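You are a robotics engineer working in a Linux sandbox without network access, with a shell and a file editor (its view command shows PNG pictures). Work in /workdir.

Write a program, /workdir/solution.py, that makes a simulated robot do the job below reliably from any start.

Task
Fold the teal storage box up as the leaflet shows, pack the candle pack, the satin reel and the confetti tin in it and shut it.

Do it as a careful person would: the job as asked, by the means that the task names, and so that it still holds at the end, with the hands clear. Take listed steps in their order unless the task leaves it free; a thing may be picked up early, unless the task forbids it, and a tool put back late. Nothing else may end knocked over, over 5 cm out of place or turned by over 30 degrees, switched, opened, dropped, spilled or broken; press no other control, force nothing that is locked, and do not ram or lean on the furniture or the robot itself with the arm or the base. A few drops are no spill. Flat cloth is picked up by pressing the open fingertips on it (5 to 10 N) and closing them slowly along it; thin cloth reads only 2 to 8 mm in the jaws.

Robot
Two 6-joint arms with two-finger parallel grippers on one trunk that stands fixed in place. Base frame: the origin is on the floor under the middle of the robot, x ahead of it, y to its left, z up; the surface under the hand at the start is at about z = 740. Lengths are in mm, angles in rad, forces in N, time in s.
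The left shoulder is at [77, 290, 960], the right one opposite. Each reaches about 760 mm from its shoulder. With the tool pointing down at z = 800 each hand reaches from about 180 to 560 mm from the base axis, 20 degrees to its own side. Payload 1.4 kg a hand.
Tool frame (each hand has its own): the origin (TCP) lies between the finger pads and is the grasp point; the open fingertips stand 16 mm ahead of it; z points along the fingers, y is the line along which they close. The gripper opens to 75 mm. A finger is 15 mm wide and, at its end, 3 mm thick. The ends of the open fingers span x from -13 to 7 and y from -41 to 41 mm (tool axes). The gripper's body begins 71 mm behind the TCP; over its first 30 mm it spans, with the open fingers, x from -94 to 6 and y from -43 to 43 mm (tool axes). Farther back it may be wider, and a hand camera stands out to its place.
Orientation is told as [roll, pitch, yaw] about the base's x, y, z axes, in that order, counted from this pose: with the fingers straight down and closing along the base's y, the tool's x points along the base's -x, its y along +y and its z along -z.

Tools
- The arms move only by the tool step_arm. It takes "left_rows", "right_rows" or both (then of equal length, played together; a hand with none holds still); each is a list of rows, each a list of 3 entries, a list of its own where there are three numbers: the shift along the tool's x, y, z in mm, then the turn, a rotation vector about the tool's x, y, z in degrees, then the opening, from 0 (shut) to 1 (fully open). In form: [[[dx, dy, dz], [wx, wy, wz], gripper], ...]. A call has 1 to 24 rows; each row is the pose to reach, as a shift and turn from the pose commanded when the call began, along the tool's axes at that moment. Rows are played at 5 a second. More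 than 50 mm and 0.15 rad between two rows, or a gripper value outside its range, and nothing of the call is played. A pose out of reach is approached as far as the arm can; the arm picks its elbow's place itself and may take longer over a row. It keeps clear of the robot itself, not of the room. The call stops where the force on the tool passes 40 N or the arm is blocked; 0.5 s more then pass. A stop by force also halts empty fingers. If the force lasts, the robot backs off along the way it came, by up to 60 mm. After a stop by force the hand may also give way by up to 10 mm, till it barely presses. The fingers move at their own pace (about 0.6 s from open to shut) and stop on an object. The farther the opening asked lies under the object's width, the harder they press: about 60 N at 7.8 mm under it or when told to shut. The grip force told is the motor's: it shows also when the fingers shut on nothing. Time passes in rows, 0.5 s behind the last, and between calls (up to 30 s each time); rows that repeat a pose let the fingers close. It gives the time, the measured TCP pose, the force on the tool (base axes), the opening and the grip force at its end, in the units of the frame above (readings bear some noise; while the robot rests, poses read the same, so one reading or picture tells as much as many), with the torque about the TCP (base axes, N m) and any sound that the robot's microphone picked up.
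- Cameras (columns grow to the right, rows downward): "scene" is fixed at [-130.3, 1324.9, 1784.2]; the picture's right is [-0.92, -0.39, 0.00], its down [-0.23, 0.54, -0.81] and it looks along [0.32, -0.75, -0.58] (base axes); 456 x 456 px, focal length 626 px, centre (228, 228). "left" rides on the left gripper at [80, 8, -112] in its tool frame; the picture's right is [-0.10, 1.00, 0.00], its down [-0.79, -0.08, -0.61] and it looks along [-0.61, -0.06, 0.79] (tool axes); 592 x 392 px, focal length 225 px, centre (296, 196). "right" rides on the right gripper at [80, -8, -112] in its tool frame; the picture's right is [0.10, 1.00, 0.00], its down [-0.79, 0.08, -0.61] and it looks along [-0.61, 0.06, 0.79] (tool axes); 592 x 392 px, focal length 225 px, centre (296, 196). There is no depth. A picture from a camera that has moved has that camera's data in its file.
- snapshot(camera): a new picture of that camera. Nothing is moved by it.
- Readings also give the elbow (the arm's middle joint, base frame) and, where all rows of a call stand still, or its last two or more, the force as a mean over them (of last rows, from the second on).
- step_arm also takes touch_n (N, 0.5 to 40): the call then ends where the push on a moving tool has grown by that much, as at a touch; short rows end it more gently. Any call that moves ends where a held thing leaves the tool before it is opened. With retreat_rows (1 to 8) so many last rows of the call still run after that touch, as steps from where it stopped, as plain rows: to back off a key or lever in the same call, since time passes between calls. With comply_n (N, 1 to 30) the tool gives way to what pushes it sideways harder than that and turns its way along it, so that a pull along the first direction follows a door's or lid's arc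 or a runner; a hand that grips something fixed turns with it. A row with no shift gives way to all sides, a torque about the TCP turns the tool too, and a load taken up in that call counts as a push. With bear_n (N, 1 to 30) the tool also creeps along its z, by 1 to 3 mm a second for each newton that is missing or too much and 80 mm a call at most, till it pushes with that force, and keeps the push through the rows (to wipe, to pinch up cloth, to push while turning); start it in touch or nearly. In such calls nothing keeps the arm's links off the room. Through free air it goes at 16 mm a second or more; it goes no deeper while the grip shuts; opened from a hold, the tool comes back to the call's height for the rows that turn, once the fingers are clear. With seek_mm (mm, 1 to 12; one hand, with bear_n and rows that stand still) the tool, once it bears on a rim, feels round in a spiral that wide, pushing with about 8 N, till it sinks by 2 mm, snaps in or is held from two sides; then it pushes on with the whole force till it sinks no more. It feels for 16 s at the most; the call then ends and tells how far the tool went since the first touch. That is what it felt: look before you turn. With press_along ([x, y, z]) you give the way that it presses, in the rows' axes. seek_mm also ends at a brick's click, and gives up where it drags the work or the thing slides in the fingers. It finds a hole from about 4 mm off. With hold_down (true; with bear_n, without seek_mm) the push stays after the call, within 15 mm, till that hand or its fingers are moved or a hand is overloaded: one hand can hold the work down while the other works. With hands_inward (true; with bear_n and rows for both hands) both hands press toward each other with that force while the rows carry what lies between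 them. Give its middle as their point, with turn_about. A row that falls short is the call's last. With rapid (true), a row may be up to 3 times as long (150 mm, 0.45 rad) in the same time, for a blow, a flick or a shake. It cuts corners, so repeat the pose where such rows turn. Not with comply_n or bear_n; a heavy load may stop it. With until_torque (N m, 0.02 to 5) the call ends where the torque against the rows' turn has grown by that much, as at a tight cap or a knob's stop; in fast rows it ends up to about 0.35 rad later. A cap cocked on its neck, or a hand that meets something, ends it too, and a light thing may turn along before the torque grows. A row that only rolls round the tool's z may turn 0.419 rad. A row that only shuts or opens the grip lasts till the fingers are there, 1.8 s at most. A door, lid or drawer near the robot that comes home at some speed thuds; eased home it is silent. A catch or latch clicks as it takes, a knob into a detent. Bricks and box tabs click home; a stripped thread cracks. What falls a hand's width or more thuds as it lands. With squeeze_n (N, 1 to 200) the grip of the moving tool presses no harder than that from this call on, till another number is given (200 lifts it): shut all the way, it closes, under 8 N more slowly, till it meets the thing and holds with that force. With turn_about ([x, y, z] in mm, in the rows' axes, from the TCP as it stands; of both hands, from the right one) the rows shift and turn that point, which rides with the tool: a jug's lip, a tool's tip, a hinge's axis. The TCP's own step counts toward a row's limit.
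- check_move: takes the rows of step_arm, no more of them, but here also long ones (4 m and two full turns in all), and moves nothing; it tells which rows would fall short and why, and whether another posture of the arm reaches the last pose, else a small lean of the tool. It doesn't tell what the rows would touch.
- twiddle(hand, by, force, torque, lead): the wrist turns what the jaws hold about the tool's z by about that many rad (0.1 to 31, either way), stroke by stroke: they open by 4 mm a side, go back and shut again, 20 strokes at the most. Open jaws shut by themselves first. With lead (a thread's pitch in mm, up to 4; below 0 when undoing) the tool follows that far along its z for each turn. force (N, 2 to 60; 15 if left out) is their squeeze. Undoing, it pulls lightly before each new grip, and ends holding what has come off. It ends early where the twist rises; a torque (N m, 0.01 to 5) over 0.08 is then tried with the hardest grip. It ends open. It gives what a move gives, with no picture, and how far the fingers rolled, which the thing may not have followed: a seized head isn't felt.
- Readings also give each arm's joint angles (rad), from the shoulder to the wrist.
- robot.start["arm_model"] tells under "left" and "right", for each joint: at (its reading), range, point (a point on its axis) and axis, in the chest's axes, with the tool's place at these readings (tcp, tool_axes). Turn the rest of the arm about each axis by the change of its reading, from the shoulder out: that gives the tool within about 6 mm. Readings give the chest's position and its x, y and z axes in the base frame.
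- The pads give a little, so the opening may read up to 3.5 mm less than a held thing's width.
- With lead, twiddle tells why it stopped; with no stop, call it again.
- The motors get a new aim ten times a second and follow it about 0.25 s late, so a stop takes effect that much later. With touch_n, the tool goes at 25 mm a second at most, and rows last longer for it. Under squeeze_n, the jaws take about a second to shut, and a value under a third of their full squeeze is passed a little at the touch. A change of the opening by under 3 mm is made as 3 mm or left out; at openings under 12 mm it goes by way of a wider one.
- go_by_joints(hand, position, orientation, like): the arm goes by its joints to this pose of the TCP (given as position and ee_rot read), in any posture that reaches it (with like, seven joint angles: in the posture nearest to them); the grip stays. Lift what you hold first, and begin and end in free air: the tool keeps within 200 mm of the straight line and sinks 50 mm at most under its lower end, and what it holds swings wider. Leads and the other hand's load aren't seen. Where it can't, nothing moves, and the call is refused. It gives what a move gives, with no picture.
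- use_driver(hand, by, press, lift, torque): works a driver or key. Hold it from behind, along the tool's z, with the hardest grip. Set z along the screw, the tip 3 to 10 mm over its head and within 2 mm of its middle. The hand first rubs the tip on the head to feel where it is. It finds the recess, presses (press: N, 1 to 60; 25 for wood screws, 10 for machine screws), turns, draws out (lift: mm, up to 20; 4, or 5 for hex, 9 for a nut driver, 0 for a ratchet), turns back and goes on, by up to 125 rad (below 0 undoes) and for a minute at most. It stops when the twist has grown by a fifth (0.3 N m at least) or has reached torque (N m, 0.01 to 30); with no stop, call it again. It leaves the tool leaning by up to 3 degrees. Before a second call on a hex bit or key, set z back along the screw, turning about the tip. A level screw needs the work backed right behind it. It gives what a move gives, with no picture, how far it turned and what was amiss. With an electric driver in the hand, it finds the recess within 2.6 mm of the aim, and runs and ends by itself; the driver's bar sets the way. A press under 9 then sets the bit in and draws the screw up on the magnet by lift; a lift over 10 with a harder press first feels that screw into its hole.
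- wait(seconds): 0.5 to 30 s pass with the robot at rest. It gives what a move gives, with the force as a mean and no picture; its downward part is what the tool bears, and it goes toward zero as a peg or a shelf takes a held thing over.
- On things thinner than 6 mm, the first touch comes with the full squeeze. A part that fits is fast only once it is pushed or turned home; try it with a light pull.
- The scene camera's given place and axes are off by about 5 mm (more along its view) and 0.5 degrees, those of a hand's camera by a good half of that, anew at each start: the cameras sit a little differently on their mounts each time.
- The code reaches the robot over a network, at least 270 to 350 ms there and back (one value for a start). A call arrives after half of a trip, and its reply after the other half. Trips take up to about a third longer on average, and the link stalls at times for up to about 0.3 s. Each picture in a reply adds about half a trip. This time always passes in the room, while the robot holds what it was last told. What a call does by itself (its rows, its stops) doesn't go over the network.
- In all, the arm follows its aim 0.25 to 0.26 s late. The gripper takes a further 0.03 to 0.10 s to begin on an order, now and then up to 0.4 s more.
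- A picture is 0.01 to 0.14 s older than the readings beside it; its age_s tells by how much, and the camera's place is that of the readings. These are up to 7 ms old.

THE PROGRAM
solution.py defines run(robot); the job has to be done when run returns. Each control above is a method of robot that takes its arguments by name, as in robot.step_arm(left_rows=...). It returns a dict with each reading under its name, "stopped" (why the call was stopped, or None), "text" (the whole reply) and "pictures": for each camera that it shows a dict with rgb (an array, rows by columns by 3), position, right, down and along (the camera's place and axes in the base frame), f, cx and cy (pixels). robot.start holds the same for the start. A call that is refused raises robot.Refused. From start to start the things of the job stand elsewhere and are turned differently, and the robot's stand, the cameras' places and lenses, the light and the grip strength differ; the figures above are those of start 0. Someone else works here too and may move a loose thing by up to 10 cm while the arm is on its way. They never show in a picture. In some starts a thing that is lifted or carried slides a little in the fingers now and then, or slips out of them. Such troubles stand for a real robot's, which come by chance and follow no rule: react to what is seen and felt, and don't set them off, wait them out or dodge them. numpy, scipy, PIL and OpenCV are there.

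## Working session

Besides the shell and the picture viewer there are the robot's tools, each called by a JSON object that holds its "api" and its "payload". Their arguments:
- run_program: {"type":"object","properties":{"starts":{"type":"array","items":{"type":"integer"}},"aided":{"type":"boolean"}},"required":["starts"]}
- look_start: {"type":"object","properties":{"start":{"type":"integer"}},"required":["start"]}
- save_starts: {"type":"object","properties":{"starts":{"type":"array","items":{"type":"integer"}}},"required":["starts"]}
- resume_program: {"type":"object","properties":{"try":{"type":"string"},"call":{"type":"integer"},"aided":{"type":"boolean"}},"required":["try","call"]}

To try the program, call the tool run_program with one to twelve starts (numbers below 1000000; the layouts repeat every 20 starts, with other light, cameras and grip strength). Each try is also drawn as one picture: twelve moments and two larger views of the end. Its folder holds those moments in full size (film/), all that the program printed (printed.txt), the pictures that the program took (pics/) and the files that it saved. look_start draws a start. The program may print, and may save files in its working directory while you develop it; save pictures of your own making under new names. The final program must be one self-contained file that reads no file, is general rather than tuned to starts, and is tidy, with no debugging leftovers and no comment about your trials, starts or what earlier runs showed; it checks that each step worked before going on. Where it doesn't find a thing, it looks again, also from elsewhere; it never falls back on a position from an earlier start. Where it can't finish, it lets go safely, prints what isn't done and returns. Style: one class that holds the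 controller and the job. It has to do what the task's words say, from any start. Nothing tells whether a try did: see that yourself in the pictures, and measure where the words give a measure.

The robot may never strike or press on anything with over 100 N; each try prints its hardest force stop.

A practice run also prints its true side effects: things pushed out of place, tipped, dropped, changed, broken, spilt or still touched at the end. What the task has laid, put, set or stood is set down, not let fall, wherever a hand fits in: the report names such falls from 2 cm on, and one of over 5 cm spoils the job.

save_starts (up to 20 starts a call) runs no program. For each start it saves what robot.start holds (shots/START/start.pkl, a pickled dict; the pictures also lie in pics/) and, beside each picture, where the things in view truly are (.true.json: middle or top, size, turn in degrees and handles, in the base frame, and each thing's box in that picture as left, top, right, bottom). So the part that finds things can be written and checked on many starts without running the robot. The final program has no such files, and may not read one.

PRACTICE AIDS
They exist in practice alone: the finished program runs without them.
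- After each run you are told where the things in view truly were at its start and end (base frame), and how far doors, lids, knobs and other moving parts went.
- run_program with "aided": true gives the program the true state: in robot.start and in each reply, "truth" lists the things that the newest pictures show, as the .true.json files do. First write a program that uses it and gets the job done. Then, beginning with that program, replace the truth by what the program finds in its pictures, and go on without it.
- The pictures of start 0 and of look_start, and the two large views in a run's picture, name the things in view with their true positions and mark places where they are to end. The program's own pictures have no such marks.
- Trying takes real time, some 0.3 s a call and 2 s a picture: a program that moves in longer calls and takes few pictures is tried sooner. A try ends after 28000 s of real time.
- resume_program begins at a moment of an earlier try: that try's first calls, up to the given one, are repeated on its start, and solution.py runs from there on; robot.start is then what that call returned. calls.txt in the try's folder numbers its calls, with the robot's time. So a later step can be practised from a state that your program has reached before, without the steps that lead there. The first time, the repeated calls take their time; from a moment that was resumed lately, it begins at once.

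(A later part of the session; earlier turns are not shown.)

```bash
cd /workdir && cat parts/50_hold.py parts/60_walls.py parts/70_sides.py
```

```text
    # ------------------------------------------------------------------ handling card

    @staticmethod
    def sprung(degrees):
        """The angle that a crease springs back to from the farthest it was folded."""
        return max(0.0, 0.6 * degrees - 8, degrees - 60.5)

    def folded(self, angles):
        """The present state with some creases at other angles."""
        state = self.state.copy()
        for name, degrees in angles.items():
            state[self.CREASE_STATE + self.index[name]] = np.radians(degrees)
        return state

    def swing(self, name, degrees):
        """The move that folds a panel by so much more about its crease."""
        i = self.index[name]
        frame = self.panel_frames()[i]
        return self.about(frame[:3, :3] @ self.hinge_axes[i] * np.radians(degrees), self.apply(frame, self.hinge_points[i]))

    def place(self, x, y, yaw=-90.0, height=0.0, tilt=0.0, roll=0.0):
        """A state of the box: over the table by a height, its front raised by a tilt and its right side by a roll."""
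        lean = self.rot([0, 0, np.radians(yaw)]) @ np.radians([-tilt, -roll, 0])
        return np.array([x, y, self.TABLE + height, lean[0], lean[1], np.radians(yaw)])

    def askew(self):
        """By how many degrees the box is turned from lying square to the robot."""
        return np.degrees(self.state[self.BOX_STATE][5]) + 90

    def lies_flat(self):
        """Take it that the box lies on the table."""
        level = self.BOX_STATE.start + np.arange(2, 5)
        self.state[level], self.cov[level], self.cov[:, level] = (self.TABLE, 0, 0), 0, 0

    def reachable(self, hand, pose):
        return self.reach(hand, pose)[1] < 1

    def gap_now(self, hand):
        return self.reading[hand + "_finger_gap"]

    def pause(self, hand, rows=2):
        self.play({hand: [(self.aim[hand], self.gap[hand], self.push[hand])] * rows})

    def await_jaws(self, hand):
        """Wait until the fingers have come to rest; gives their gap."""
        for _ in range(8):
            before = self.gap_now(hand)
            self.pause(hand)
            if abs(self.gap_now(hand) - before) < 0.5:
                break
        return self.gap_now(hand)

    def holds_card(self, hand):
        return 0.8 < self.gap_now(hand) < 11

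    def on_panel(self, hand, joints, state):
        """The pose of a hand as seen from the panel that it holds."""
        panel = self.box(state) @ self.panel_frames(state)[self.index[self.holding[hand]]]
        return self.inverse(panel) @ self.true_pose(hand, joints, state[self.ARM_STATE[hand]])

    def feel(self, hand, held=None):
        """Correct the estimate by a held panel: it lies in the plane of the pads, and stays where it was gripped."""
        joints = self.joints(hand)

        def misfit(state):
            pose = self.on_panel(hand, joints, state)
            slip = [] if held is None else self.twist(held, pose)[[0, 1, 5]] / (2, 2, 0.03)
            return np.r_[pose[2, [0, 2, 3]] / (0.025, 0.04, 1.5), slip]

        error = misfit(self.state)
        jac = np.array([misfit(self.state + step) - error for step in np.eye(len(self.state)) * 1e-4]).T / 1e-4
        gain = self.cov @ jac.T @ np.linalg.inv(jac @ self.cov @ jac.T + np.eye(len(error)))
        self.state, self.cov = self.state - gain @ error, self.cov - gain @ jac @ self.cov

    def grasp(self, hand, name, degrees):
        """Make sure that the shut fingers hold a panel, which then stands at about this angle."""
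        self.await_jaws(hand)
        if not self.holds_card(hand):
            raise RuntimeError(f"the {hand} hand missed the {name} panel")
        self.holding[hand] = name
        self.expect(name, degrees, 6)
        self.disturb(8)
        self.feel(hand)

    def reshape(self, place=None, angles=None, press=None):
        """With the hands that hold panels, bring the box to a place and creases to angles; each may press down."""
        start, goal = self.state.copy(), self.folded(angles or {})
        goal[self.BOX_STATE] = start[self.BOX_STATE] if place is None else place
        states = np.linspace(start, goal, int(np.abs(goal - start)[self.CREASE_STATE:].max() / 0.2) + 2)[1:]
        held = {hand: self.on_panel(hand, self.joints(hand), start) for hand in self.holding}
        self.move(60, 1, **{hand: [(self.inverse(self.box()) @ self.box(state) @ self.panel_frames(state)[self.index[name]] @ held[hand],
                                    0, np.array([0, 0, -(press or {}).get(hand, 0.0)])) for state in states]
                            for hand, name in self.holding.items()})
        self.state = goal
        for name in self.holding.values():
            self.expect(name, self.angle(name), 5)
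        self.disturb(8, 8)
        if goal[self.BOX_STATE][2] == self.TABLE:
            self.lies_flat()
        for hand, name in self.holding.items():
            if not self.holds_card(hand):
                raise RuntimeError(f"the {name} panel slipped from the {hand} hand")
            self.feel(hand, held[hand])

    def let_go(self, hand, gap=40.0, back=45.0):
        pose = self.where(hand)
        self.holding.pop(hand, None)
        self.move(80, 0, {"squeeze_n": 200}, **{hand: [(pose, gap), pose, pose @ self.shift(z=-back)]})

    def home(self, *hands):
        """Take hands to where they overlook the box, each from its own side."""
        room, y = self.inverse(self.box()), np.clip(self.box()[1, 3], 20, 165)
        spots = {"left": self.grip((365, y + 240, 875), -70, 14), "right": self.grip((370, y - 275, 870), 82, 25)}
        self.move(170, 1, **{hand: (room @ spots[hand], self.FULL_GAP) for hand in hands})

    # ------------------------------------------------------------------ front and back wall

    def pinch_front(self):
        """With one fingertip on the base and the other at the front wall's edge, squeeze and tilt the hand.

        A nearly flat wall rides up with the hand and keeps part of that; a steeper one folds up between the fingers.
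        """
        def rolled(degrees, gap, z=1.5):
            return self.grip((-55, inner, z), 0, -degrees, 90) @ self.shift(y=-gap / 2)

        start, press = self.angle("front"), np.array([0, 0, -16.5])
        inner = min(14 - 61 * np.cos(np.radians(start)), -42)
        self.move(120, left=[(rolled(-2.5, 75, z), 75) for z in (70, 24 + 0.7 * start)])
        self.look("left")
        self.move(30, left=[rolled(-2.5, 75, -1), (rolled(-2.5, 75, 0), 75, 0.6 * press)])
        self.move(30, 3, left=(rolled(-2.5, 69, 0), 66, 0.6 * press))
        self.move(60, 3, {"squeeze_n": 11}, left=(rolled(-2.5, 66, 0), 48 if start < 15 else 0, press))
        gap = self.gap_now("left")
        inner, gap = self.where("left")[1, 3] + gap / 2, gap if start < 22 else min(gap, 30)
        roll = max([10] + [a for a in range(12, 46 if start < 15 else 38, 2) if self.reachable("left", rolled(a + 2, gap))])
        self.move(45, 15, left=[(rolled(a, gap), self.gap["left"], press) for a in np.linspace(0, roll, 4)[1:]])
        held = self.gap_now("left")
        self.move(50, 0, {"squeeze_n": 200}, left=[(rolled(roll, held + 10, 10), held + 10),
                                                    (rolled(0.6 * roll, 60, 16), 75), rolled(0, 60, 75)])
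        self.expect("front", 66 if self.holds_card("left") else max(start, self.sprung(start + roll) if held > 50 else 8), 8)
        self.disturb(6)
        self.look("left", "right", creases=["front"])

    def front_grip(self, degrees, lean=25.0, x=-45.0, height=35.0):
        """Pose in which the left hand holds the front wall flat between the pads when it stands at an angle."""
        return self.swing("front", degrees - 90) @ self.grip((x, -56.5, 1.4 + height), 0, lean)

    def hold_front(self):
        """Have the left hand hold the front wall upright, with the box square on the table."""
        if "left" not in self.holding:
            degrees = max(self.angle("front"), 68)
            held = self.front_grip(degrees, 35)
            around = self.frame(held[:3, :3], self.front_grip(self.angle("front"))[:3, 3])
            self.move(140, left=(self.shift(0, -22, 40) @ around, 44))
            self.look("left")
            self.move(50, 3, left=[around, (held, 0)])
            self.grasp("left", "front", degrees)
        self.reshape(self.place(385, 160), {"front": 90}, {"left": 2})
        self.look("left", "right")

    def raise_front(self):
        for _ in range(8):
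            if self.angle("front") > 50:
                return
            self.pinch_front()
        raise RuntimeError("the front wall does not come up")

    def raise_back(self):
        """With the blank held up by its front wall, take the back wall by its right ear and fold it well over."""
        self.hold_front()
        self.reshape(self.place(370, 160, -100, 88, 8), {"front": 55})
        self.look("left", "right")
        start = max(self.angle("back"), 38)
        held = self.swing("back", start - 90) @ self.grip((124, 56.5, 30), 180, 68)
        around = self.frame(held[:3, :3], self.apply(self.swing("back", self.angle("back") - start), held[:3, 3]))
        self.move(140, right=[(self.shift(110, 0, 50) @ around, 44), self.shift(45, 10) @ around])
        self.look("right")
        self.move(50, 3, right=[around, (around, 32), (held, 0)])
        self.disturb(0, 4)
        self.grasp("right", "back", start - 2)
        self.look("left", "right")
        self.reshape(self.place(375, 160, -95, 80, 14), {"back": 90}, {"left": -1.5, "right": 1.5})
        self.look("left", "right")
        self.reshape(self.place(385, 160, -88, 85, 18), {"back": 149, "front": 49}, {"left": -2, "right": 2})
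        self.pause("right", 36)
        self.reshape(self.place(385, 160, -90, 18, 0, 12), {"back": 86, "front": 67})
        self.look("left", "right")
        self.let_go("right")
        self.reshape(self.place(385, 160), {"front": 85})
        self.home("right")
        self.expect("back", 76, 8)
        self.look("left", "right")
        if self.angle("back") < 68:
            raise RuntimeError("the back wall sprang back too far")

    # ------------------------------------------------------------------ side walls

    def poke(self, name, spot, degrees, attitude, clear=0.0, **others):
        """Pose, gap and force with which the shut fingertips hold a spot of a panel at an angle from outside."""
        i = self.index[name]
        frame = self.panel_frames(self.folded({name: degrees, **others}))[i]
        inward = frame[:3, 2]
        tip = max((attitude[:3, :3] @ (x, y, 0) for x in (-5, 6.5) for y in (-1.8, 1.8)), key=inward.dot)
        point = self.apply(frame, (*spot, -self.CARD / 2 - clear - inward @ tip))
        lever = (spot - self.hinge_points[i, :2]) @ self.panels[name][1]
        length = np.ptp(np.array(self.panels[name][3]) @ self.hinge_axes[i, :2])
        force = 0 if clear else self.CREASE_STIFFNESS * length * (degrees - self.sprung(degrees)) / lever
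        return self.frame(attitude[:3, :3], point), 0, force * inward

    def fold_ear(self, hand, wall):
        """Push an ear far into the box and hold it there, so that it stays turned in."""
        name, side = f"{hand} {wall} ear", self.SIDE[hand]
        spot, (first, last) = (132 * side, 84 * self.panels[wall][1][1]), np.array(self.EAR_ATTITUDES[name])

        def at(degrees, clear=0.0):
            return self.poke(name, spot, degrees, self.grip((0, 0, 0), *(first + (last - first) * degrees / 140)), clear)

        start, away = self.angle(name), self.shift(45 * side, 0, 30)
        self.move(150, **{hand: [(away @ at(start, 16)[0], 0), at(start, 16)]})
        self.move(60, 28, **{hand: [at(a) for a in np.linspace(start, 148, 9)]})
        self.move(90, **{hand: [at(115, 1), at(95, 1), at(75, 12)]})
        self.move(150, **{hand: away @ self.aimed(hand)})
        self.expect(name, 84, 5)
        self.look("left", "right")

    def fold_right_ears(self):
        self.hold_front()
        self.fold_ear("right", "front")
        self.fold_ear("right", "back")

    def hold_ears(self):
        """Pinch the tips of both right ears and push them down to the floor: one hand then keeps both walls upright."""
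        def at(y, z):
            return self.grip((91, y, z), 90, 38)

        if "right" in self.holding:
            return
        if "left" not in self.holding:
            self.hold_front()
        self.move(140, right=[(self.shift(50) @ at(-10, 100), 44), at(-10, 75)])
        self.look("left", "right")
        self.move(50, 1, right=at(14, 25))
        self.look("left", "right")
        self.move(30, right=at(14, 25))
        self.settle("right")
        self.move(60, 3, {"squeeze_n": 6}, right=(at(14, 25), 0))
        self.await_jaws("right")
        self.move(25, 2, right=(at(8, 10), 0, np.array([0, -2, -10.0])))
        self.move(25, 3, {"squeeze_n": 200}, right=(self.where("right"), 0, np.array([0, 0, -8.0])))
        self.holding["right"] = "right back ear"
        self.let_go("left")
        self.move(150, left=self.grip((-190, -30, 120), 30, 30))
        for name in ("front", "back", "right front ear", "right back ear"):
            self.expect(name, 89, 2 if "ear" in name else 10)
        self.disturb(3)
        self.look("left", "right")
        if not self.holds_card("right") or min(self.angle("front"), self.angle("back")) < 82:
            raise RuntimeError("the right ears are not both held")

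    def fold_left_ears(self):
        self.hold_ears()
        self.move(150, left=(self.grip((-210, 50, 90), 80, 50, 10), 0))
        self.fold_ear("left", "back")
        self.move(150, left=self.grip((-200, -20, 90), 50, 40, 40))
        self.fold_ear("left", "front")

    def roll_side(self, hand):
        """Lift a side flap and lead it over the ears with one finger while the other backs its outer wall."""
        side, holder = self.SIDE[hand], next(iter(self.holding))
        x, y = self.state[self.BOX_STATE][:2]

        def led(x, z, lean, gap, force=(0, 0)):
            attitude = self.rot([0, np.radians(lean) * side, 0]) @ self.grip((0, 0, 0), 90, 31)[:3, :3]
            return (self.frame(attitude, (x * side, -4, z)) @ self.shift(y=-side * gap / 2), gap,
                    np.array([force[0] * side, 0, force[1]]))

        self.reshape(self.place(x, y, -90, 19, 0, 12 * side))
        flat = self.inverse(self.box()) @ self.frame(self.rot([0, 0, -np.pi / 2]), (x, y, self.TABLE))
        self.move(150, **{hand: (flat @ led(255, 110, 48, 0)[0], 0)})
        self.look("left", "right")
        self.move(70, **{hand: [flat @ led(x, z, 50, 0)[0] for x, z in ((240, 45), (200, 32))]})
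        self.reshape(self.place(x, y), press={holder: 4})
        self.move(45, **{hand: [led(180, 70, 50, 0), led(150, 97, 50, 30), led(112, 108, 50, 69), led(76, 102, 50, 69)]})
        for name, degrees in (("outer", 87), ("top", 20), ("inner", 10)):
            self.expect(f"{hand} {name}", degrees, 10)
        self.look("left", "right")
        self.clicks = 0
        self.move(50, **{hand: [led(49, 86, 48, 70, (-2, -0.5)), led(43, 64, 32, 62, (-1.5, -1.5)), led(48, 44, 16, 50, (0, -2.5)),
                                led(60, 28, 2, 37, (0, -2.5)), led(74, 21, 0, 23, (0, -2))]})
        self.move(30, 4, **{hand: led(90, 21, 0, 0)})
        self.lock_side(hand)

    def lock_side(self, hand):
        """Pinch the rolled wall, then tilt the hand so that the inner finger drives the tabs into their slots."""
        side, rolled = self.SIDE[hand], 6.5 < self.await_jaws(hand) < 13
        for name, degrees in (("outer", 90), ("top", 81), ("inner", 99), ("front ear", 90), ("back ear", 90)):
            self.expect(f"{hand} {name}", degrees, 0.5)
        if not rolled:
            raise RuntimeError(f"the {hand} wall did not roll over the ears")
        for _ in range(4):
            held = self.where(hand)
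            for degrees in (0, 6, 12, 14):
                if self.clicks < 2:
                    tilted = self.about([0, -np.radians(degrees) * side, 0], held[:3, 3] + (0, 0, 18)) @ held
                    self.move(30, 3, {"squeeze_n": 8}, **{hand: (tilted, 0, np.array([2.0 * side, 0, -4]) * (degrees > 0))})
            self.let_go(hand, 28, 0)
            self.move(50, **{hand: self.side_grip(hand)})
            if self.clicks >= 2:
                break
            self.move(40, 4, **{hand: (self.side_grip(hand), 0)})
        self.let_go(hand, 30, 60)
        self.expect("front", 89, 1)
        self.expect("back", 90.5, 1)
        self.look("left", "right")
        if not self.clicks:
            raise RuntimeError(f"the tabs of the {hand} wall did not click")

    def side_grip(self, hand):
        return self.grip((90 * self.SIDE[hand], -4, 24), 90, 31)

    def hold_side(self):
        """Have the left hand hold the box by its finished left wall."""
        if "left" not in self.holding:
            self.move(140, left=(self.side_grip("left") @ self.shift(z=-60), 36))
            self.move(60, 3, {"squeeze_n": 30}, left=[self.side_grip("left"), (self.side_grip("left"), 0)])
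            self.grasp("left", "left back ear", 90)

    def close_left(self):
        self.hold_ears()
        self.roll_side("left")

    def close_right(self):
        self.hold_side()
        if "right" in self.holding:
            self.let_go("right", 30, 20)
            self.move(120, right=[self.shift(x, -10, 58) @ self.aimed("right") for x in (0, 60)])
            self.expect("right front ear", 85, 4)
            self.expect("right back ear", 85, 4)
        self.look("left", "right")
        self.roll_side("right")

    def present_box(self):
        """Set the box where the right hand reaches into it, and stand back to watch it."""
        self.hold_side()
        self.move(150, right=self.shift(150, -20, 30) @ self.side_grip("right") @ self.shift(z=-60))
        self.reshape(self.place(390, 90))
        self.let_go("left", 30, 60)
        self.move(150, left=self.shift(-60, 0, 30) @ self.aimed("left"))
        self.home("left")
        self.disturb(4)
        self.look("left", "right")
```

```bash
cd /workdir && cat parts/80_goods.py parts/85_lid.py parts/90_job.py; cat dev/hooks.py; cat L L2
```

```text
    # ------------------------------------------------------------------ the goods

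    def patches(self, view, name):
        """The outlines of the largest patches of a good's colour in a view."""
        rgb = cv2.GaussianBlur(view["rgb"].astype(np.float32), (0, 0), 0.8)
        white = np.median(rgb[rgb.min(2) >= np.percentile(rgb.min(2), 85)], axis=0)
        hue, saturation, value = cv2.split(cv2.cvtColor(rgb / white, cv2.COLOR_RGB2HSV))
        its_hue, palest = self.GOODS[name]["colour"]
        mask = (np.abs(hue - its_hue) < 18) & (saturation > palest) & (value > 0.12) & (view["hidden"] == 0)
        mask = cv2.morphologyEx(mask.astype(np.uint8), cv2.MORPH_CLOSE, np.ones((7, 7)))
        mask = cv2.morphologyEx(mask, cv2.MORPH_OPEN, np.ones((3, 3)))
        contours = cv2.findContours(mask, cv2.RETR_EXTERNAL, cv2.CHAIN_APPROX_NONE)[0]
        return [c[:, 0] for c in sorted(contours, key=cv2.contourArea)[:-5:-1] if cv2.contourArea(c) > 60]

    def fit_good(self, name, view, contour):
        """The place (x, y and yaw in the room) that gives a good this outline, and by how many mm it misfits."""
        good = self.GOODS[name]
        plan = np.multiply([(1, 1), (1, -1), (-1, 1), (-1, -1)] if good["oblong"] else self.COMPASS, good["half size"])
        solid = np.array([(x, y, z) for x, y in plan for z in good["heights"]])
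        extremes = contour[(contour @ self.COMPASS.T).argmax(0)]
        free = cv2.dilate(view["hidden"], np.ones((5, 5)), borderValue=1)[extremes[:, 1], extremes[:, 0]] == 0
        camera = self.camera(view)
        ray = camera[:3, :3] @ np.r_[extremes.mean(0) - (view["cx"], view["cy"]), view["f"]]
        guess = camera[:3, 3] + ray * (self.FLOOR + 12 - camera[2, 3]) / min(ray[2], -1)

        def misfit(place):
            local = self.apply(self.inverse(camera) @ self.frame(self.rot([0, 0, place[2]]), (*place[:2], self.FLOOR)), solid)
            beyond = (self.project(view, local) @ self.COMPASS.T).max(0) - (extremes * self.COMPASS).sum(1) - 1
            return np.where(free, beyond, np.minimum(beyond, 0)) * local[:, 2].mean() / view["f"]

        best = min((least_squares(misfit, (*guess[:2], yaw), loss="soft_l1", x_scale=(9, 9, 0.3), max_nfev=25)
                    for yaw in ((-1.6, -0.6, 0.5) if good["oblong"] else (0,))), key=lambda fit: fit.cost)
        return best.x, np.abs(best.fun).sum() / free.sum() if free.mean() > 0.55 else np.inf

    def spot_good(self, name, view):
        """Where a view shows a good, as x, y and yaw (degrees) in the box frame, or None."""
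        for contour in self.patches(view, name):
            (x, y, yaw), misfit = self.fit_good(name, view, contour)
            if misfit < 3.5 and 235 < x < 720 and abs(y) < 600:
                return np.r_[self.apply(self.inverse(self.box()), (x, y, self.FLOOR))[:2], np.degrees(yaw) + 90 - self.askew()]
        return None

    def over_good(self, spot, lean, height=0.0, back=0.0):
        """Hand pose that takes a good lying at x, y and yaw, or waits above and before it."""
        heading = self.frame(self.rot([0, 0, np.radians(spot[2])]), (*spot[:2], self.FLOOR - self.TABLE))
        return heading @ self.grip((0, 4 - back, 7.5 + height), 90, lean)

    def find_good(self, name):
        """Look for a good from one place after another."""
        room = self.inverse(self.box())
        for x, y, facing in ((430, -170, 0), (430, -20, 20), (400, -320, -10), (320, -120, 0)):
            self.move(170, 1, right=(room @ self.grip((x, y, 860), facing, 10), self.FULL_GAP))
            spot = self.spot_good(name, self.look("right")[0])
            if spot is not None:
                return spot
        raise RuntimeError(f"the {name} is not to be seen")

    def pick_good(self, name):
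        """Close in on a good until two looks in a row agree on its place, and lift it."""
        good, spot = self.GOODS[name], self.find_good(name)

        def headed(spot):
            if spot is None:
                raise RuntimeError(f"the {name} has gone from its place")
            return np.r_[spot[:2], (spot[2] + 70) % 180 - 70 if good["oblong"] else -self.askew()]

        nearer = headed(spot)
        for _ in range(4):
            self.move(150, 1, right=self.over_good(nearer, 14, 55, 12))
            spot = headed(self.spot_good(name, self.look("right")[0]))
            self.move(120, 1, right=self.over_good(spot, good["lean"], 28))
            self.settle("right")
            nearer = headed(self.spot_good(name, self.take_view("right")))
            if np.linalg.norm((nearer - spot) * (1, 0.6, 0.5)) < 9:
                break
        else:
            raise RuntimeError(f"the place of the {name} is unclear")
        self.move(50, 1, right=self.over_good(spot, good["lean"]))
        self.settle("right")
        self.move(100, 4, {"squeeze_n": 25}, right=(self.aimed("right"), 0))
        self.await_jaws("right")
        self.move(80, right=self.over_good(spot, good["lean"], 30))
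        self.check_load(name)

    def check_load(self, name):
        if not 38 < self.gap_now("right") < 56:
            raise RuntimeError(f"the {name} is not in the hand")

    def stow_good(self, name):
        """Fetch a good and set it down on its place in the box."""
        good = self.GOODS[name]
        (x, y), lean = good["slot"], good["lean"]
        self.pick_good(name)
        self.disturb(3)
        self.look("left")
        entry = min(y - 12, -20)
        self.move(130, right=[self.over_good((along, entry, 0), lean, height) for along, height in ((215, 36), (140, 80))])
        self.check_load(name)
        self.move(110, 1, right=self.over_good((x, entry, 0), lean, 78))
        self.check_load(name)
        self.look("left", "right")
        self.move(60, right=[self.over_good((x, np.clip(y - 3, -22, 8), 0), lean, height) for height in (68, 5)])
        self.move(30, 1, right=(self.over_good((x, y, 0), lean, -1), 0, np.array([0, 0, -2.0])))
        self.move(40, 3, right=(self.aimed("right"), self.gap_now("right") + 9))
        self.move(90, 0, {"squeeze_n": 200}, right=[self.over_good((x, y, 0), lean, 25), self.over_good((x, entry, 0), lean, 80)])
        self.move(150, right=self.over_good((215, entry - 10, 0), lean, 90))

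    # ------------------------------------------------------------------ the lid

    def take_flaps(self, **names):
        """Take hold of flaps of the upright lid, each hand from its own side."""
        held = {}
        for hand, name in names.items():
            side, (x, y, lean) = self.SIDE[hand], (57, 256, 90) if name == "tuck" else (115, 178, 49)
            upright = self.panel_frames()[self.index[name]] @ self.frame(self.rot([-np.pi / 2, 0, 0]), (x * side, y, 0))
            held[hand] = upright @ self.grip((0, 0, 0), 90 + 90 * side, lean)
        self.move(150, **{hand: (pose @ self.shift(z=-65), 44) for hand, pose in held.items()})
        self.look("left", "right")
        self.move(50, 3, **{hand: [pose, (pose, 0)] for hand, pose in held.items()})
        for hand, name in names.items():
            self.grasp(hand, name, self.angle(name))

    def crease_lid(self):
        """Fold each wing well over, and the tuck forward, while the other hand holds the lid by a wing."""
        self.take_flaps(left="left wing", right="right wing")
        self.reshape(self.place(400, 90), {"right wing": 115})
        self.look("left", "right")
        self.reshape(angles={"right wing": 55, "left wing": 115})
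        self.look("left", "right")
        self.reshape(self.place(410, 160), {"left wing": 56})
        self.let_go("right", 30, 60)
        self.take_flaps(right="tuck")
        self.reshape(angles={"tuck": 97})
        self.look("left", "right")
        self.reshape(self.place(410, 50), {"tuck": 48})
        self.let_go("right", 30, 70)
        self.let_go("left", 30, 60)
        self.disturb(5)
        self.look("left", "right")

    def enter_wings(self):
        """On each side, push the wing in with one finger and tip the lid with the other until the wings are inside the walls."""
        def astride(hand, lid, degrees, gap, press=0.0, clear=0.0):
            side, name = self.SIDE[hand], hand + " wing"
            attitude = self.rot([np.radians(0.75 * lid), 0, 0]) @ self.grip((0, 0, 0), 90 + 98 * side, 58)[:3, :3]
            tip = self.poke(name, ((82 + min(gap, 37)) * side, 196), max(degrees, self.angle(name)), attitude, lid=lid)[0]
            return self.shift(clear * side) @ tip @ self.shift(y=-side * gap / 2), gap, press * np.array([0, -0.3, -1])

        def both(*stages):
            return {hand: [astride(hand, *stage) for stage in stages] for hand in self.HANDS}

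        lid = self.angle("lid")
        self.move(150, **both((lid, 0, 50, 0, 35), (lid, 0, 50, 0, 20)))
        self.look("left", "right")
        self.move(40, 1, **both((lid, 0, 50), (lid, 80, 50), (lid, 100, 50), (lid, 108, 37)))
        self.move(40, 3, **both((20, 108, 37, 2), (40, 108, 36, 3), (55, 108, 32, 3), (63, 108, 30, 3)))
        self.move(40, **both((62, 88, 31, 1), (62, 88, 31, 1, 8)))
        self.move(80, **both((60, 88, 50, 0, 40)))
        self.expect("lid", 44, 8)
        self.expect("left wing", 88, 2)
        self.expect("right wing", 88, 2)
        self.disturb(12)
        self.look("left", "right", creases=("lid", "left wing", "right wing"))
        if self.angle("lid") < 28 or min(self.angle("left wing"), self.angle("right wing")) < 80:
            raise RuntimeError("the wings are not inside the walls")

    def tuck_in(self):
        """With the left hand behind the box, fold the tuck under with one finger and push the lid down with the other."""
        def astride(y, z, gap=64, force=(0, 0), roll=0.8):
            attitude = self.rot([roll, 0, 0]) @ self.grip((0, 0, 0), 180, 35)[:3, :3]
            return self.frame(attitude, (10, y, z + 3)) @ self.shift(y=-gap / 2), gap, np.r_[0, force]

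        def on_tuck(lid, degrees):
            return self.apply(self.panel_frames(self.folded({"lid": lid, "tuck": degrees}))[self.index["tuck"]], (0, 275, -1.4))[1:]

        fence, (y, z) = self.grip((0, 61, 42), 40, 40, -15), on_tuck(self.angle("lid"), self.angle("tuck"))
        self.move(150, left=[(self.shift(-125, 15, 45) @ fence, 0), self.shift(0, 16) @ fence],
                  right=[(self.shift(110) @ astride(y, z + 35)[0], 64), astride(y, z + 25)])
        self.look("left", "right")
        lid, start = self.angle("lid"), self.angle("tuck")
        stages = [astride(*on_tuck(lid, start)), astride(*on_tuck(lid + 3, max(start, 72)), 64, (0.5, -2)),
                  astride(*on_tuck(50, 92), 64, (2.3, -2)), astride(-41, 88, 64, (3.5, -1)), astride(-43, 80, 46, (2.8, -1.5)),
                  astride(-45, 70, 37, (2, -3.5)), astride(-50, 67, 32, (1.2, -4)), astride(-72, 72, 46, (0, -3), 0.3)]
        self.move(25, 1, left=[(fence, 0, force * (0, -0.8, 0)) for _, _, force in stages], right=stages)
        self.move(70, left=self.shift(0, 16) @ fence, right=astride(-75, 130, 46, (0, 0), 0.2))
        self.move(150, left=self.shift(-120, 16, 40) @ fence)
        self.home("left", "right")
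        self.expect("lid", 74, 5)
        self.expect("tuck", 101, 3)
        self.disturb(12)
        self.look("left", "right", creases=("lid", "tuck"))
        if self.angle("lid") < 62 or self.angle("tuck") < 85:
            raise RuntimeError("the tuck is not inside the front wall")

    def press_lid(self):
        def at(lid, clear=0.0):
            return self.poke("lid", (0, 210), lid, self.grip((0, 0, 0), 150, 25), clear)[0]

        start = self.angle("lid")
        self.move(150, right=(at(start, 30), 0))
        self.look("left", "right")
        self.move(30, 20, right=[at(start), (at(max(start, 80)), 0, np.array([0, 0, -3.0])), (at(91), 0, np.array([0, 0, -5.0]))])
        self.move(40, right=[at(90), at(90, 40)])
        self.home("right")
        self.expect("lid", 90, 6)
        self.expect("tuck", 89, 1)
        self.disturb(5)
        self.look("left", "right")
        if self.angle("lid") < 87:
            raise RuntimeError("the lid is not down")

    # ------------------------------------------------------------------ the job

    def withdraw(self):
        """Set down what is held, let go, take both hands clear and see how the box stands."""
        self.holding = {hand: name for hand, name in self.holding.items() if self.holds_card(hand)}
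        x, y, z = self.box()[:3, 3]
        if self.holding and z > self.TABLE + 5:
            with suppress(*self.troubles):
                if len(self.holding) > 1:
                    self.let_go("right")
            with suppress(*self.troubles):
                self.reshape(self.place(x, y))
        self.lies_flat()
        for hand in sorted(self.HANDS, key=self.holding.__contains__):
            with suppress(*self.troubles):
                self.let_go(hand, min(self.gap_now(hand) + 25, self.FULL_GAP), 30)
            with suppress(*self.troubles):
                pose = self.where(hand)
                lifted = self.shift(z=max(95 - pose[2, 3], 0)) @ pose
                self.move(100, **{hand: [lifted, self.shift(200 * self.SIDE[hand] - pose[0, 3]) @ lifted]})
            with suppress(*self.troubles):
                self.home(hand)
        self.holding = {}
        self.disturb(10)

    def run(self):
        steps = {"find the blank": self.survey,
                 "raise the front wall": self.raise_front,
                 "raise the back wall": self.raise_back,
                 "fold the right ears in": self.fold_right_ears,
                 "fold the left ears in": self.fold_left_ears,
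                 "roll and lock the left wall": self.close_left,
                 "roll and lock the right wall": self.close_right,
                 "set the box ready": self.present_box,
                 **{f"pack the {name}": partial(self.stow_good, name) for name in self.GOODS},
                 "crease the flaps of the lid": self.crease_lid,
                 "put the wings in": self.enter_wings,
                 "put the tuck in": self.tuck_in,
                 "shut the lid": self.press_lid}
        for number, (name, step) in enumerate(steps.items()):
            if not self.attempt(name, step):
                print("Not done:", "; ".join(list(steps)[number:]))
                return
        print("The box is folded, packed and shut.")

    def attempt(self, name, step, tries=3):
        """Do a step; where it goes wrong, stand back, look and begin it again. Tells whether it is done."""
        for _ in range(tries):
            try:
                step()
                return True
            except self.troubles as trouble:
                print(f"Trying to {name}: {trouble}")
                self.withdraw()
                self.observe(self.HANDS, list(self.panels)[1:])
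        return False
def _aj(s,hand):
    g=BoxPacker.await_jaws(s,hand); s.log('jaws',s.hs(hand)); return g
Dev.await_jaws=_aj
def led(d, x, z, lean, gap, force=(0, 0), side=1):
    attitude = d.rot([0, np.radians(lean) * side, 0]) @ d.grip((0, 0, 0), 90, 31)[:3, :3]
    return (d.frame(attitude, (x * side, -4, z)) @ d.shift(y=-side * gap / 2), gap, np.array([force[0] * side, 0, force[1]]))
Dev.lim={}
Dev.clicks=0
def tilt(d,h):
    w=d.where(h); return 'tilt %.1f yaw %.1f'%(np.degrees(np.arcsin(w[2,1])),np.degrees(np.arcsin(w[1,1])))
#!/bin/bash
n=$(basename $(ls -d /workdir/runs/${1}* | tail -1) | cut -d_ -f1); for d in /workdir/runs/${n}_*; do echo $d; cat $d/log.txt; done
#!/bin/bash
/workdir/L ${1:-0} | sed -E 's/ [LR](be|fe|i|o|t)=[0-9]+//g' | cut -c1-230 | tail -${N:-40}
```

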